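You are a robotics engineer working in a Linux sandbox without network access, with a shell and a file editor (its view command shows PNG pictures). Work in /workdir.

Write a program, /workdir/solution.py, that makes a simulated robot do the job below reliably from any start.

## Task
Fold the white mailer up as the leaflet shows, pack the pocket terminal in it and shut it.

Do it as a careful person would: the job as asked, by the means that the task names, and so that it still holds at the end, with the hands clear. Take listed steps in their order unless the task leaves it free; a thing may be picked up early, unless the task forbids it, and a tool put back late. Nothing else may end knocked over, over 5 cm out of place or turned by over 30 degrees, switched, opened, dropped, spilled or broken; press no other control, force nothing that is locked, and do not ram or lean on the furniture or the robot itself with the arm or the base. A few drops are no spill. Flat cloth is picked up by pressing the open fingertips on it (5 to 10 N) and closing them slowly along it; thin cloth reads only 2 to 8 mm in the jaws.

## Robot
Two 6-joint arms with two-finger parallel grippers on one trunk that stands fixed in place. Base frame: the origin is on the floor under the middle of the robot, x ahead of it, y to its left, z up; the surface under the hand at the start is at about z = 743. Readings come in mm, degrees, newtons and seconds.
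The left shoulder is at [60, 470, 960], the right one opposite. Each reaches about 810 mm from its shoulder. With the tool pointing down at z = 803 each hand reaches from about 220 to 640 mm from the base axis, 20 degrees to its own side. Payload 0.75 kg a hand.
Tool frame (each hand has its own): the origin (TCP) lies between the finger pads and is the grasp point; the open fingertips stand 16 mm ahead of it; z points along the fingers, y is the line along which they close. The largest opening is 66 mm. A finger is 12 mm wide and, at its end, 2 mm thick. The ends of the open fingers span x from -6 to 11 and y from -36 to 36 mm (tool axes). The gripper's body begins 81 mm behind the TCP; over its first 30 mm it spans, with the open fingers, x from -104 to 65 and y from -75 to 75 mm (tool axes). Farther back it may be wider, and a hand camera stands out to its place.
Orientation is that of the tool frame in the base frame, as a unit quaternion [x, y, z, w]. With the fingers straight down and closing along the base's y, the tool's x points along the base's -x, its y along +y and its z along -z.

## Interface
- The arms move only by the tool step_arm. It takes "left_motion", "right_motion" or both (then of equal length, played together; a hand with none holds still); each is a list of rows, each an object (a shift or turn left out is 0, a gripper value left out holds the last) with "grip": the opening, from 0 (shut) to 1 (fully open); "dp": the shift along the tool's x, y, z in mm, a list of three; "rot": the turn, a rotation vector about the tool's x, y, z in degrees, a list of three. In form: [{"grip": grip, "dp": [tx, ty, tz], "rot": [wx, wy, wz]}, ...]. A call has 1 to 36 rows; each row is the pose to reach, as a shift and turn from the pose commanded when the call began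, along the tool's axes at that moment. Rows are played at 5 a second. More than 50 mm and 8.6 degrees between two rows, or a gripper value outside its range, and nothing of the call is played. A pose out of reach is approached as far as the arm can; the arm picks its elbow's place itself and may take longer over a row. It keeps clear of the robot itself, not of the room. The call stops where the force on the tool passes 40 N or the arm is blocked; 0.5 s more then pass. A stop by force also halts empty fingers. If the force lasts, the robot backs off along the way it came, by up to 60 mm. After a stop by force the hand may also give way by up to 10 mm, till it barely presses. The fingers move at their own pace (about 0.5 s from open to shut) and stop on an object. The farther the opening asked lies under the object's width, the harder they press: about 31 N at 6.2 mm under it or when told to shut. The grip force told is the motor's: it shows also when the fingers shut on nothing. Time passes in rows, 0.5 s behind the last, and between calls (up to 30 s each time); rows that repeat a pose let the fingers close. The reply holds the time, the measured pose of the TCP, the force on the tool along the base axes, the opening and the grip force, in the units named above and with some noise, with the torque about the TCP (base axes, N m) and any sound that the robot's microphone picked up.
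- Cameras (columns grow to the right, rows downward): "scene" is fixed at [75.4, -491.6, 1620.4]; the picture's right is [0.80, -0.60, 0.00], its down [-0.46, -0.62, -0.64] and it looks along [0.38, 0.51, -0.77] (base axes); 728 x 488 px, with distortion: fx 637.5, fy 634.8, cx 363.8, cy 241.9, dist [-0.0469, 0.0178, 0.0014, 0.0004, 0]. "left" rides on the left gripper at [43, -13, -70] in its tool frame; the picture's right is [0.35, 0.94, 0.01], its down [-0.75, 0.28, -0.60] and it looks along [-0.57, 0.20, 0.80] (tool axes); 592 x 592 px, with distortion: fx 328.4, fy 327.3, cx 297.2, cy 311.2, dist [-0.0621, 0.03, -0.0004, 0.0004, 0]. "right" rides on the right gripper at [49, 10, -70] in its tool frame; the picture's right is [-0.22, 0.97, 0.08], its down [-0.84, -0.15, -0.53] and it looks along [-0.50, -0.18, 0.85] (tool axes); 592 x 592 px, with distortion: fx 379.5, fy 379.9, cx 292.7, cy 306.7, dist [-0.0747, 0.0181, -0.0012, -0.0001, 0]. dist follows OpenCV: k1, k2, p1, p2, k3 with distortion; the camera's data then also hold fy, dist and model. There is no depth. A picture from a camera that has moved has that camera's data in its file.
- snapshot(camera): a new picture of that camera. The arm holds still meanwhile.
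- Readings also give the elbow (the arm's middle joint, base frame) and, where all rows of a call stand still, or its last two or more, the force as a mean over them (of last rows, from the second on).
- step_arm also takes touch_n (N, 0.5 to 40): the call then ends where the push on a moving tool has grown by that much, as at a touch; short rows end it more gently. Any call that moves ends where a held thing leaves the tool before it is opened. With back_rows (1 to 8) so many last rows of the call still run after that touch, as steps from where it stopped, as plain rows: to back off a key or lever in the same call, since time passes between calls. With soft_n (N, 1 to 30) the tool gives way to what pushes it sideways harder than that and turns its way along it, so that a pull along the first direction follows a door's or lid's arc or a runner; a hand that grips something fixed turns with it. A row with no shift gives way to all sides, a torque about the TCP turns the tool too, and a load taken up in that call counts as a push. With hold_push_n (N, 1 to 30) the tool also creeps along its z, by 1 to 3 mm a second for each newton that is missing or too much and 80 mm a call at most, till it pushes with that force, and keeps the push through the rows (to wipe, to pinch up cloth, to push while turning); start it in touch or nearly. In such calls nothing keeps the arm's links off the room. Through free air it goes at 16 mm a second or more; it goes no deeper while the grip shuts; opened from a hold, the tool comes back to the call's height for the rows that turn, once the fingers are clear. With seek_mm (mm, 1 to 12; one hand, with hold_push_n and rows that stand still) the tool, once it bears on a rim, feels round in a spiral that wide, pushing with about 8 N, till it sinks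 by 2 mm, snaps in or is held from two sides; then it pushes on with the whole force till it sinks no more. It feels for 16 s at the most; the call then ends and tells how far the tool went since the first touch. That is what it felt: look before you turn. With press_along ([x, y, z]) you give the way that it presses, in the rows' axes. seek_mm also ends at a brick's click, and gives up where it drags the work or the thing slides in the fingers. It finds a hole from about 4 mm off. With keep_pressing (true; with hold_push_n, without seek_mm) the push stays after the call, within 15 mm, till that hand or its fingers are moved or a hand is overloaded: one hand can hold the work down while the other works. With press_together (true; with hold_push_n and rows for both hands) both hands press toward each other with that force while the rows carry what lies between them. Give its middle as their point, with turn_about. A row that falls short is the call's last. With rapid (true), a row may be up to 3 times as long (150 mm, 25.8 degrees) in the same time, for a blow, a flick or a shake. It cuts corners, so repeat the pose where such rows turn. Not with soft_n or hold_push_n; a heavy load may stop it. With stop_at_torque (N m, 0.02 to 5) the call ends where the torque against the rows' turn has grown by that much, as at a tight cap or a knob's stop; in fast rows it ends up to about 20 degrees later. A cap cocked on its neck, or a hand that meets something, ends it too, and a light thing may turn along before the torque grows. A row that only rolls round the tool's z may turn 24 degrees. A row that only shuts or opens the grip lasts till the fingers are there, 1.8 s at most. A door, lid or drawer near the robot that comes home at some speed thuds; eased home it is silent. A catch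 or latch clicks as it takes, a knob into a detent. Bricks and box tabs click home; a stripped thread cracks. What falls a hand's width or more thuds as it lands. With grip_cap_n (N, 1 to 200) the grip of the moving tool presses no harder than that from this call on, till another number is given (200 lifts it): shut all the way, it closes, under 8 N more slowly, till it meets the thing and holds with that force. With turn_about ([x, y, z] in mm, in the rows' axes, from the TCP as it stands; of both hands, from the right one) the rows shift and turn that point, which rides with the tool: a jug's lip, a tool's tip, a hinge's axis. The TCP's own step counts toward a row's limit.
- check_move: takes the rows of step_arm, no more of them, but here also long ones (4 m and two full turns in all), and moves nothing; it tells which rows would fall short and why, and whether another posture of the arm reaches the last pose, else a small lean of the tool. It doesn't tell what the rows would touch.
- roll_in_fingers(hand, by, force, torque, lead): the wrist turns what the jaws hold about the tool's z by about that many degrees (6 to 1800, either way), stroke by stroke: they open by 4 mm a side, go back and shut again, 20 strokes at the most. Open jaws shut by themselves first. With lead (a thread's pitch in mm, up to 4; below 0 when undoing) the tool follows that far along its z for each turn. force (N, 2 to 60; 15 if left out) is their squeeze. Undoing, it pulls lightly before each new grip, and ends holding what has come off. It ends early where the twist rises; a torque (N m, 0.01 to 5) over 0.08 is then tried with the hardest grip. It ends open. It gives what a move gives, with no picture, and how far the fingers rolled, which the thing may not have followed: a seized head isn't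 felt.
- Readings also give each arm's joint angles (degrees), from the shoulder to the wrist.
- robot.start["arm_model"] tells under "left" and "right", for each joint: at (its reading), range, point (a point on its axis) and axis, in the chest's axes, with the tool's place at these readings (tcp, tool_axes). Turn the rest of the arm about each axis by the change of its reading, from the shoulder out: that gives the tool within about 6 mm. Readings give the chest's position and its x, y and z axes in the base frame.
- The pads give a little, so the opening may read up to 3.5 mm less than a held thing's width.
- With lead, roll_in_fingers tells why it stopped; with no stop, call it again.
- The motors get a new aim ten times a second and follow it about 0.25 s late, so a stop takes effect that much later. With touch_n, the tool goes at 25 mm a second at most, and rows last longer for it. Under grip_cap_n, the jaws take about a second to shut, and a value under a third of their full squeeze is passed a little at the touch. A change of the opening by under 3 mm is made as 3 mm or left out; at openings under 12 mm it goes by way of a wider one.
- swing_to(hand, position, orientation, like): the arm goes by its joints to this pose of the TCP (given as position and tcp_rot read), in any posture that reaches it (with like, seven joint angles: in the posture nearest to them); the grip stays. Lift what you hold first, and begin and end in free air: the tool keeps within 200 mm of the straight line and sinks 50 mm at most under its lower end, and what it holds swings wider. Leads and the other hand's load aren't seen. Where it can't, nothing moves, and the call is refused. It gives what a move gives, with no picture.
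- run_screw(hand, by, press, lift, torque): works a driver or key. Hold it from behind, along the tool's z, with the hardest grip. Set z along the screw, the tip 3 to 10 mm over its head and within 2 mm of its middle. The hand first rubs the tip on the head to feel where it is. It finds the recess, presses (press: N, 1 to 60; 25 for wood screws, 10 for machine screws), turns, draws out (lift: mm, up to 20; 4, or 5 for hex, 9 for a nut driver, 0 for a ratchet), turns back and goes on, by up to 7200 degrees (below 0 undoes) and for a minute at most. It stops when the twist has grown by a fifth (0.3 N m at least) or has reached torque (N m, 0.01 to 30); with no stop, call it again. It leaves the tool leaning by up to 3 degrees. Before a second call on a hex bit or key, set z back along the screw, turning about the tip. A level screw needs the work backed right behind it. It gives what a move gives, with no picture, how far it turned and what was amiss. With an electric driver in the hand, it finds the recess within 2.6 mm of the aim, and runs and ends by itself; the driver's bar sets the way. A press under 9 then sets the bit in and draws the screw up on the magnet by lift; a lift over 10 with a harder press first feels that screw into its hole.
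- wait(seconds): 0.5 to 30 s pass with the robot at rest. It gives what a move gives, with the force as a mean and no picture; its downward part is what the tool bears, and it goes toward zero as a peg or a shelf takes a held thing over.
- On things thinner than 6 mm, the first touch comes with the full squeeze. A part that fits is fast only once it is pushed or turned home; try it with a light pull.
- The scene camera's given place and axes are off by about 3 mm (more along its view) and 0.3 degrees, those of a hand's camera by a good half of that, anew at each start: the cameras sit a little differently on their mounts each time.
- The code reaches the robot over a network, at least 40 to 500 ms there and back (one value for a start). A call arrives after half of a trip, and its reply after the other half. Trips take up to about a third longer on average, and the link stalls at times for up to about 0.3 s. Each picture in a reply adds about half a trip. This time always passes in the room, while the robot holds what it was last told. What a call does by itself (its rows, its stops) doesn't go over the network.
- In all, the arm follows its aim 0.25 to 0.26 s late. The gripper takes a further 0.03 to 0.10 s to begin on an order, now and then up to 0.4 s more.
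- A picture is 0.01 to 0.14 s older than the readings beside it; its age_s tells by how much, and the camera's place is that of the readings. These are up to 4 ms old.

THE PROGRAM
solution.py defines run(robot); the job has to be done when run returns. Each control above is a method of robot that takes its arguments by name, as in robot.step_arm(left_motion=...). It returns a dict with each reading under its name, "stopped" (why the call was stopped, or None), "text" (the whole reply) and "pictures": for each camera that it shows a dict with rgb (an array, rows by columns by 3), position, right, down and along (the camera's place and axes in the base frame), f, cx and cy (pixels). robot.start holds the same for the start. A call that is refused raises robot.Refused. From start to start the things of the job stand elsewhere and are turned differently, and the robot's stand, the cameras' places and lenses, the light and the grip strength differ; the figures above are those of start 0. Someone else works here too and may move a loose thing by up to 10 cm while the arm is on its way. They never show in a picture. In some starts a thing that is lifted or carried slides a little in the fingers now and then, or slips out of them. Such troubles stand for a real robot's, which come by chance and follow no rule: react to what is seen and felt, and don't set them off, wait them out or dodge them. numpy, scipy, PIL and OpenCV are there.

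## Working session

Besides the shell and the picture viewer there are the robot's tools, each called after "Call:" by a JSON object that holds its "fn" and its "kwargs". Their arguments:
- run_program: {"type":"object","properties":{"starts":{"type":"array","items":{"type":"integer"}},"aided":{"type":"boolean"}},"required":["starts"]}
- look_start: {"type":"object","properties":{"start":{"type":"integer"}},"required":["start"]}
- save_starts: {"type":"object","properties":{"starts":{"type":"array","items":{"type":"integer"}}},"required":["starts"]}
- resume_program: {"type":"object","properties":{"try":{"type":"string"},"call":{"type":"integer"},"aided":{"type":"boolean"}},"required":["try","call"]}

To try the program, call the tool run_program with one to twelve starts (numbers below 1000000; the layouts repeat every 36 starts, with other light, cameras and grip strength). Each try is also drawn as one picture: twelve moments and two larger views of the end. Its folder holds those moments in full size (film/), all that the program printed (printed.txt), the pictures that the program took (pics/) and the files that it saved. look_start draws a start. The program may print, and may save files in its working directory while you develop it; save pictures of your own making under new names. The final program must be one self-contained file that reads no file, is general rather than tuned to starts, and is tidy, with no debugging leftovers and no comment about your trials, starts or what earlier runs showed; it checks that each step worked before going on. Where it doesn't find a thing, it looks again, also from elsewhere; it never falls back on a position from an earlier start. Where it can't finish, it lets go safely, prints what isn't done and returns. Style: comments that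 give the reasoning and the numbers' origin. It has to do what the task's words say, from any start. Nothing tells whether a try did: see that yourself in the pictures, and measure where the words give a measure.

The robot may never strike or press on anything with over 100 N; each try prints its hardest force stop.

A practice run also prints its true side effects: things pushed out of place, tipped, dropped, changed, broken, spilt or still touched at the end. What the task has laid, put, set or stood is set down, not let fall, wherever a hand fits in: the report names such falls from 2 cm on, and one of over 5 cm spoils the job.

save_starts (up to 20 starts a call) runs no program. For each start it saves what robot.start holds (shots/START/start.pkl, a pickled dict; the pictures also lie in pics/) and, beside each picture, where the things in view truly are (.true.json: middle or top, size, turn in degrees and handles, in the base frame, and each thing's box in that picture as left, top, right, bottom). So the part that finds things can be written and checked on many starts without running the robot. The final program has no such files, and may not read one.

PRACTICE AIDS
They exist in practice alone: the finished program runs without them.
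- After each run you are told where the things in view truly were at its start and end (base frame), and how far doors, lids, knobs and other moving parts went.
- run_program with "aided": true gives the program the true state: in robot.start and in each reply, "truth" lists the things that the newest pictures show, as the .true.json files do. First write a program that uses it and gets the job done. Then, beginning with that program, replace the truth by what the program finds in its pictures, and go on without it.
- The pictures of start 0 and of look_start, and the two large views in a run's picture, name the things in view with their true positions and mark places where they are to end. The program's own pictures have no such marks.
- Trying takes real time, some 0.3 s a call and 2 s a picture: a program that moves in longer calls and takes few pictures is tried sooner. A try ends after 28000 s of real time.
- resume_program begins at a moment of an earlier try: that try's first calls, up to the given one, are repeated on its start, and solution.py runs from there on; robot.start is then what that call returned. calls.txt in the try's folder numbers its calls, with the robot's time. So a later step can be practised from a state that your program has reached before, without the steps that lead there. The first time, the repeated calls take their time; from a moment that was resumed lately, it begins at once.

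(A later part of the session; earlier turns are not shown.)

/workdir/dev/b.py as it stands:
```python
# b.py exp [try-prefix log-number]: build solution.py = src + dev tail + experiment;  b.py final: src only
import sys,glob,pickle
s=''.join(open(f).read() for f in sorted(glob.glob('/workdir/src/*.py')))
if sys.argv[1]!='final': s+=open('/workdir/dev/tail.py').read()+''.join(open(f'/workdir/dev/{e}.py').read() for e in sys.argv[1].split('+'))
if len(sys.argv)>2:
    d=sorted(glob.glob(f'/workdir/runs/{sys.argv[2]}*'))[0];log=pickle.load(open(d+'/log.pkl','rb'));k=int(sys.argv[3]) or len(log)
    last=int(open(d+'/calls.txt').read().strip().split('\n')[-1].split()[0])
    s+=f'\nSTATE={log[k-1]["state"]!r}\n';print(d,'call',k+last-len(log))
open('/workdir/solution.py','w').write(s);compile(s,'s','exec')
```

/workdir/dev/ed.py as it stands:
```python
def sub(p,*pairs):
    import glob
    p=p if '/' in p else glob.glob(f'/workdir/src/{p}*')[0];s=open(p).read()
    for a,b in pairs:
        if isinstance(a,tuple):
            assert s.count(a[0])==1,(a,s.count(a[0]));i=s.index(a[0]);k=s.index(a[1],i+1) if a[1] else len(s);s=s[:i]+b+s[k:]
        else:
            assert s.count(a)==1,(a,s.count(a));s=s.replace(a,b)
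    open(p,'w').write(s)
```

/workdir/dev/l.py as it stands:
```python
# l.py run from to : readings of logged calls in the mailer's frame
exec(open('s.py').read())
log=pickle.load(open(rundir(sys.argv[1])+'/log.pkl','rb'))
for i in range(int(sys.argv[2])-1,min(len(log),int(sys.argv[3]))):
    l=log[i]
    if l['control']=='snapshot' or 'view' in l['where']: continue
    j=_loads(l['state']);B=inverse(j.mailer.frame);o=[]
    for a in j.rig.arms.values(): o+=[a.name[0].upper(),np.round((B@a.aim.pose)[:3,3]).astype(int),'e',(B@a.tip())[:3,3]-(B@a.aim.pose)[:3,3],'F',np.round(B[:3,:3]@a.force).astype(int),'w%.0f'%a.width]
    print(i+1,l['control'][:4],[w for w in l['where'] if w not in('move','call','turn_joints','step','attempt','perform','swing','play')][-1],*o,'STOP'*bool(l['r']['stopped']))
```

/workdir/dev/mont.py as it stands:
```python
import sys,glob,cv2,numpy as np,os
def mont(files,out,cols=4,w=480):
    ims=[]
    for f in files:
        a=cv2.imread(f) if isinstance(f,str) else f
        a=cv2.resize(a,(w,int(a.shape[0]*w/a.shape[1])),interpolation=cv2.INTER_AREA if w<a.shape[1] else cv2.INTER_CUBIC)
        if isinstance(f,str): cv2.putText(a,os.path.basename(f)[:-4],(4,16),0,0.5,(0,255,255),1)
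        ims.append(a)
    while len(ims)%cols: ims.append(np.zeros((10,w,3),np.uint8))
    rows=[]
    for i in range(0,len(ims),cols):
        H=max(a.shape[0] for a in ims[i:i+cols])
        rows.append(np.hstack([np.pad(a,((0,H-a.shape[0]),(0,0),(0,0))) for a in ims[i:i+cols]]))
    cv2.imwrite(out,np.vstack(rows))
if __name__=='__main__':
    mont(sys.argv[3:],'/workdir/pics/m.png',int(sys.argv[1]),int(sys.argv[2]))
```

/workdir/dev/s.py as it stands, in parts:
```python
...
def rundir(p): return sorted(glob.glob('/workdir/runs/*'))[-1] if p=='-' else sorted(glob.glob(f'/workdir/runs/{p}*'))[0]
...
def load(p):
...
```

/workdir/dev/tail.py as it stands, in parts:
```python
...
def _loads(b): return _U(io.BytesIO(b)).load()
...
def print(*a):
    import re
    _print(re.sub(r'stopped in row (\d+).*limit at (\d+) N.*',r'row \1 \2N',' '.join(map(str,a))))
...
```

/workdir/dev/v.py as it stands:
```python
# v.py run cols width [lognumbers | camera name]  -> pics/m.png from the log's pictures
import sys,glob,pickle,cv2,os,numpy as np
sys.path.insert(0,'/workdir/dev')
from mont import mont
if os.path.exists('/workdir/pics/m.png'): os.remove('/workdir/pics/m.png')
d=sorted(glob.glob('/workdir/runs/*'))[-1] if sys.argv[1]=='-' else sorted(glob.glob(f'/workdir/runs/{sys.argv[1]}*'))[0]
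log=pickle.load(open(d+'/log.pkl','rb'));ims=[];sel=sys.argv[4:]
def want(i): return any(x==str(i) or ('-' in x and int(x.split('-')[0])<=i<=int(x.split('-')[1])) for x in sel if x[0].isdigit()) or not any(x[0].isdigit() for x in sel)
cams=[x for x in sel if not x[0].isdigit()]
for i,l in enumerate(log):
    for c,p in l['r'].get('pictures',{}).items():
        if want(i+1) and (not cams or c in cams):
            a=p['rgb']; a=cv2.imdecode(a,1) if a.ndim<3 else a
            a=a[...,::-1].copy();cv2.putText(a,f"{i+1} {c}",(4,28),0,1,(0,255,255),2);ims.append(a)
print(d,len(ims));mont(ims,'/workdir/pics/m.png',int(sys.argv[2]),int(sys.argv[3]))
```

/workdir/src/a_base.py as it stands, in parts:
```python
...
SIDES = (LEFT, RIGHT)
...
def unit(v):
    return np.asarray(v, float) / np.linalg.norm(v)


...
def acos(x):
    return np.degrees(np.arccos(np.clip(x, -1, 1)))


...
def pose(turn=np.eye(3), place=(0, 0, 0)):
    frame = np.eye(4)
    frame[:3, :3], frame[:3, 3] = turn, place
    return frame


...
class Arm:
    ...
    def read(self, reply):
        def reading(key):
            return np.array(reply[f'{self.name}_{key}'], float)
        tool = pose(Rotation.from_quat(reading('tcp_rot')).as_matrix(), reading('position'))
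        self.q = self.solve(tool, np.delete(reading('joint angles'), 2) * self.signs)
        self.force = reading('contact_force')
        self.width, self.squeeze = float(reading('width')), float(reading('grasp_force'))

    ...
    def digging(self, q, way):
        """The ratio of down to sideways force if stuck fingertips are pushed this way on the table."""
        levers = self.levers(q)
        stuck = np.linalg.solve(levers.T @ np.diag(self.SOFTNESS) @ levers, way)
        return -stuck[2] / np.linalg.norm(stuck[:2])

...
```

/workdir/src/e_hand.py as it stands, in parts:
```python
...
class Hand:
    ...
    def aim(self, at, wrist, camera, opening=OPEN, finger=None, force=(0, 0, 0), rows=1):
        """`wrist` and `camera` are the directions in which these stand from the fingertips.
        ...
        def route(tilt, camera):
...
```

```bash
cd /workdir && rm -rf bak/src083 && cp -r src bak/src083; cd dev; python l.py 083_start14 47 78; python l.py 083_start15 47 88; cat > t1.py <<'E'
exec(open('s.py').read())
for d in sorted(glob.glob('/workdir/runs/083*')):
    log=pickle.load(open(d+'/log.pkl','rb'))
    for i,l in enumerate(log):
        if 'feel_table' in l['where'] and 'push' in l['where']:
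            j0=_loads(l['state']);j1=_loads(log[i+1]['state'])
            for s in SIDES:
                a,b=j0.rig.arms[s],j1.rig.arms[s]
                w=(b.aim.pose-a.aim.pose)[:3,3]*(1,1,0)
                if np.linalg.norm(w)>3:
                    print(d[-11:],i+2,a.name[0],np.round(a.aim.pose[:2,3]),np.round(w[:2]),'tilt %.0f'%acos(-a.aim.pose[2,2]),'cam %.1f'%(a.aim.pose[:3,0]@unit(w)),'dig %.2f'%a.digging(a.q,w),'q',np.round(a.q),'STOP'*bool(log[i+1]['r']['stopped']))
E
python t1.py
```

```text
47 swin push L [-159   76  111] e [ 1.2 -0.4 -1.6] F [ 0 -2  0] w66 R [669 116 284] e [ 0.4 -1.8  0.2] F [-2  3  0] w63 
48 step push L [-159   76   16] e [ 0.6 -2.9  0.7] F [-1  0  0] w0 R [669 116 284] e [ 0.4 -1.7  0.2] F [0 3 0] w63 
49 step feel_table L [-159   76    1] e [ 0.3 -5.7  1.9] F [ 1 -6 17] w0 R [669 116 284] e [ 0.4 -1.7  0.2] F [-1  2  1] w63 
50 step push L [-17  88 112] e [-4.1 -1.8 -0.8] F [ 0  0 -2] w0 R [669 116 284] e [ 0.4 -1.8  0.3] F [0 2 1] w63 
57 swin park L [-140  -27  169] e [-1.5  0.5  0.7] F [ 1  2 -1] w66 R [513 235 310] e [0.5 0.7 0.4] F [0 2 0] w63 
58 swin push L [-159  -76  112] e [-1.2 -2.2 -2.1] F [0 0 0] w66 R [513 235 310] e [0.5 0.5 0.4] F [0 2 1] w63 
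59 step push L [-159  -76   17] e [-0.4 -1.7 -0.9] F [0 0 1] w0 R [513 235 310] e [0.5 0.4 0.5] F [-1  2  1] w63 
60 step feel_table L [-159  -76    2] e [-1.6 -4.2  1.2] F [-2 -6 22] w0 R [513 235 310] e [0.5 0.4 0.5] F [-1  2  0] w63 
61 step push L [-76 -85 113] e [ -70.5    1.4 -108.6] F [ 5 -1  4] w0 R [513 235 310] e [1.  0.5 0.2] F [ 1 -1  0] w63 STOP
62 step renew_orders L [-76 -85 113] e [ -70.6    1.5 -108.6] F [ 5 -2  4] w0 R [513 235 310] e [ 0.1 -0.3  4.7] F [0 1 0] w63 
63 step withdraw L [-147  -84    4] e [-6.2  1.4  0.5] F [ 0  0 -2] w24 R [513 235 310] e [ 0.2 -0.2  4.9] F [-1  1  0] w63 
64 step withdraw L [-130  -79   77] e [-5.   5.   4.2] F [0 0 0] w45 R [513 235 310] e [ 0.1 -0.2  4.9] F [0 1 0] w63 
65 step withdraw L [-180  -79  127] e [-5.2  3.9  1.4] F [ 1  3 -1] w45 R [513 235 310] e [ 0.2 -0.2  4.9] F [0 1 1] w63 
66 step withdraw L [-250  -79  167] e [-5.   1.7  2.2] F [1 2 0] w45 R [513 235 310] e [ 0.1 -0.2  4.9] F [ 0  3 -1] w63 
73 swin park L [-155  -19  169] e [-0.4  1.  -1.8] F [-1 -2  1] w66 R [514 219 308] e [ 1.1 -0.7  0.1] F [0 3 1] w63 
74 swin push L [-218    0  112] e [ 0.2 -0.4 -1.3] F [-1 -2  0] w66 R [514 219 308] e [ 1.1 -0.7  0.1] F [-1  3  1] w63 
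75 step push L [-217    0   17] e [ 0.7 -1.1 -0.3] F [1 1 1] w0 R [514 219 308] e [ 1.1 -0.7  0.1] F [-1  2  0] w63 
76 step feel_table L [-217    0    2] e [-0.2 -4.1  0.6] F [-2 -3 19] w0 R [514 219 308] e [ 1.1 -0.7  0.1] F [0 2 1] w63 
77 step push L [-159  -63  112] e [-1.9  0.7 -0.4] F [ 0  0 -2] w0 R [514 219 308] e [ 1.1 -0.7  0.1] F [-1  2  1] w63 
47 swin push L [-183   66  110] e [-0.4 -0.7  0.6] F [ 0 -5  0] w66 R [353 436 295] e [0.3 0.1 0.3] F [-1  2  0] w66 
48 step push L [-183   66   15] e [ 0.6 -1.3 -1.8] F [-1  1  2] w0 R [353 436 295] e [0.3 0.1 0.3] F [-2  1  1] w66 
49 step feel_table L [-183   66    0] e [ 2.1 -4.9 -2.7] F [ 2 -4 12] w0 R [353 436 295] e [0.2 0.  0.3] F [-2  1  0] w66 
50 step push L [-132  -65  107] e [-1.2 -2.9 -0.1] F [ 0 -1 -1] w0 R [353 436 295] e [0.2 0.  0.3] F [-1  1  1] w66 
57 swin park L [-126  -48  164] e [ 0.1 -0.9  0.1] F [0 3 0] w66 R [490 304 305] e [0.9 0.6 0.1] F [0 1 0] w66 
58 swin push L [-159  -76  107] e [-0.4 -1.3 -2.4] F [0 0 1] w66 R [490 304 305] e [ 1.4 -1.2 -0. ] F [-1  2  1] w66 
59 step push L [-159  -76   12] e [-0.3 -4.2 -1.6] F [-1  0  1] w0 R [490 304 305] e [ 1.4 -1.2 -0. ] F [0 2 0] w66 
60 step feel_table L [-159  -76   -3] e [-0.8 -6.3  0.7] F [-3 -9 28] w0 R [490 304 305] e [ 1.4 -1.2 -0. ] F [-1  2  0] w66 
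61 step push L [-27 -82 107] e [ -67.4    1.4 -108.9] F [1 0 1] w0 R [490 304 305] e [ 1.7 -1.4 -0. ] F [1 0 0] w66 STOP
62 step renew_orders L [-27 -82 107] e [ -67.2    1.3 -108.9] F [ 0 -1  1] w0 R [490 304 305] e [ 1.5 -0.6  2.3] F [ 0  1 -1] w66 
63 step withdraw L [-95 -81  -2] e [ 0.5 -2.5  0.4] F [ 0 -1  0] w24 R [490 304 305] e [ 1.5 -0.6  2.5] F [ 1  0 -1] w66 
64 step withdraw L [-93 -79  73] e [2.8 5.6 3.7] F [ 0  0 -2] w45 R [490 304 305] e [ 1.5 -0.6  2.5] F [ 0  0 -1] w66 
65 step withdraw L [-143  -79  123] e [1.6 5.  6.8] F [ 0  0 -2] w45 R [490 304 305] e [ 1.5 -0.6  2.5] F [ 0  1 -1] w66 
66 step withdraw L [-213  -79  163] e [0.5 4.  6.6] F [ 0 -1 -1] w45 R [490 304 305] e [ 1.5 -0.6  2.5] F [-1  0 -1] w66 
78 swin park L [-150  -22  164] e [-0.4  0.4 -2.1] F [-1 -1 -1] w66 R [480 210 307] e [-0.5 -0.1 -0.2] F [0 2 1] w66 
83 swin park L [-150  -21  164] e [-0.4  0.4 -2.1] F [-2 -1 -1] w66 R [480 210 308] e [0.6 0.1 0.2] F [0 2 1] w66 
84 swin push L [-218    0  107] e [-0.2 -0.5 -0.7] F [ 0 -2  0] w66 R [480 210 308] e [ 0.5 -0.7 -0. ] F [-1  1  1] w66 
85 step push L [-217    0   12] e [-2.3 -0.7 -1.8] F [0 0 2] w0 R [480 210 308] e [ 0.5 -0.7 -0. ] F [-1  3  1] w66 
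86 step feel_table L [-217    0   -3] e [-3.2 -3.5  0.8] F [-2 -4 19] w0 R [480 210 308] e [ 0.5 -0.7 -0. ] F [0 1 0] w66 
87 step push L [-168  -55  107] e [0.9 0.  2.1] F [0 0 0] w0 R [480 210 308] e [ 0.5 -0.8  0.1] F [-1  3  1] w66 
083_start14 50 l [446. 391.] [  -7. -143.] tilt 12 cam -1.0 dig 0.17 q [-17.  32. 109.  13.  44.  70.] 
083_start14 61 l [289. 292.] [-26. -80.] tilt 12 cam -1.0 dig 0.23 q [-44.  23. 129.  13.  38.  46.] STOP
083_start14 77 l [371. 329.] [-73. -46.] tilt 0 cam -0.7 dig -0.80 q [-24.  25. 122.  -4.  34.  79.] 
083_start15 50 l [578. 221.] [-125.   66.] tilt 0 cam 1.0 dig -0.56 q [-27.  61.  48.   2.  71.  19.] 
083_start15 61 l [322. 329.] [ -53. -121.] tilt 0 cam -1.0 dig 0.10 q [-30.  20. 134.   2.  26.  82.] STOP
083_start15 87 l [384. 316.] [-64. -37.] tilt 0 cam -0.7 dig -0.85 q [-26.  26. 120.   2.  33.  75.] 
083_start16 61 l [425. 327.] [   7. -107.] tilt 32 cam -0.8 dig 0.31 q [-36.  41.  97.  29.  66.  36.] 
083_start17 37 r [ 376. -148.] [22. 55.] tilt 22 cam -0.9 dig 0.56 q [ 50.  50.  73.  -9.  75. -22.] 
083_start17 48 l [459. 243.] [-71.  -1.] tilt 0 cam -1.0 dig -0.79 q [-29.  38.  94.  -3.  50. 163.] 
083_start19 54 l [385. 411.] [   8. -143.] tilt 12 cam -1.0 dig 0.07 q [-19.  27. 123.  23.  39.  60.] 
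083_start19 65 l [390. 275.] [-44. -57.] tilt 0 cam -0.8 dig -0.26 q [-32.  31. 113.   3.  40.  67.] 
083_start68 50 l [590. 403.] [ -50. -122.] tilt 0 cam -0.9 dig -0.53 q [ -7.  51.  69.  -2.  60. 123.] 
083_start68 76 l [380. 281.] [  60. -103.] tilt 22 cam -0.9 dig 0.62 q [-37.  40.  97.   9.  63.  15.] 
083_start68 87 r [ 422. -180.] [-90.  64.] tilt 0 cam -0.9 dig -0.56 q [ 41.  41.  91.  -5.  49. -71.] 
```

```bash
cd /workdir/dev && cat > t2.py <<'E'
exec(open('s.py').read())
for r,n in (('083_start14',61),('083_start15',61),('081_start30',57)):
    log=pickle.load(open(rundir(r)+'/log.pkl','rb'))
    print(log[n-1]['r']['stopped'])
    print(_loads(log[n-2]['state']).mailer.place,_loads(log[n+12]['state']).mailer.place,_loads(log[n+18]['state']).mailer.place)
E
python t2.py; python v.py 083_start14 3 440 52-56 68-72
```

```text
stopped in row 12 (left hand): the force on the tool passed its limit at 45 N (the readings are from after the stop); the commanded pose is now the measured one
[ 331.5  120.1 -101.7] [ 331.1  114.9 -100.5] [314.6  64.5 -85.5]
stopped in row 17 (left hand): the force on the tool passed its limit at 46 N (the readings are from after the stop); the commanded pose is now the measured one
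[ 336.1  152.6 -111. ] [ 340.5  103.6 -101.9] [ 340.5  102.8 -101.9]
stopped in row 14 (left hand): the force on the tool passed its limit at 47 N (the readings are from after the stop); the commanded pose is now the measured one
[324.5 212.1 -90.1] [324.5 211.7 -90. ] [ 347.4  127.2 -112.2]
/workdir/runs/083_start14 6
```

View /workdir/pics/m.png

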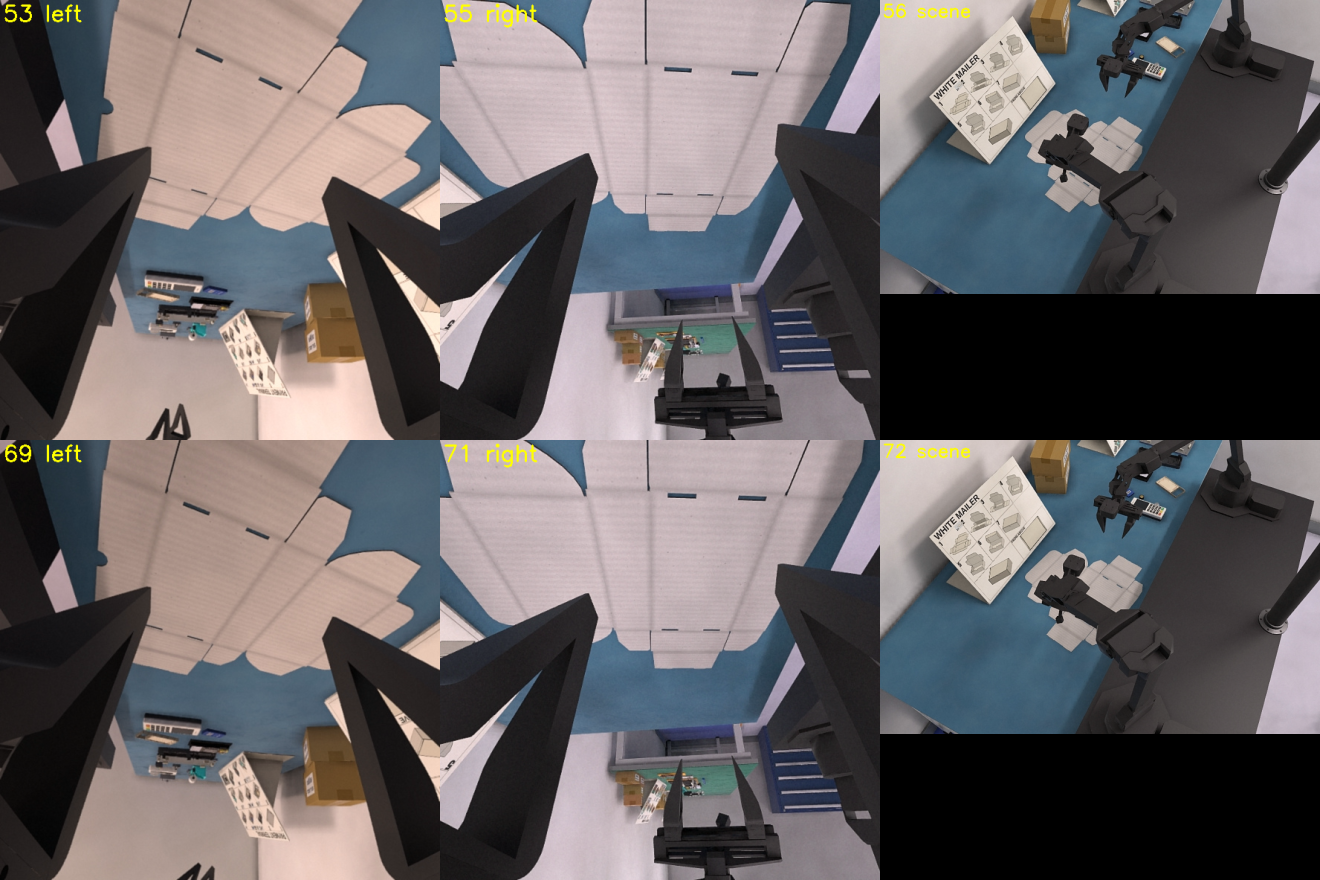

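```bash
cd /workdir/dev && python - <<'E'
from ed import sub
sub('e',(("        # The soft arm digs fingertips in unless","            aloft, near, down"),
"""        # The soft arm digs fingertips in unless they trail; from a ratio of about 1 on they jam.
        leans = ((0, -.2), (12, -.2), (22, .3), (32, .67), (22, .67), (12, .67))
        for (tilt, most), camera in product(leans, (-inward, inward)):
"""),("aims = route(*posture)","aims = route(tilt, camera)"),("*route(*posture)[1:]","*route(tilt, camera)[1:]"))
E
python b.py x; awk 'length>104{print FILENAME": "FNR": "length}' ../src/*.py; python -m pyflakes <(cat ../src/*.py) 2>&1 | head
```

```text
../src/c_vision.py: 224: 106
../src/c_vision.py: 240: 105
../src/e_hand.py: 448: 106
../src/f_job.py: 181: 107
../src/f_job.py: 340: 105
python3.13: No module named pyflakes
```

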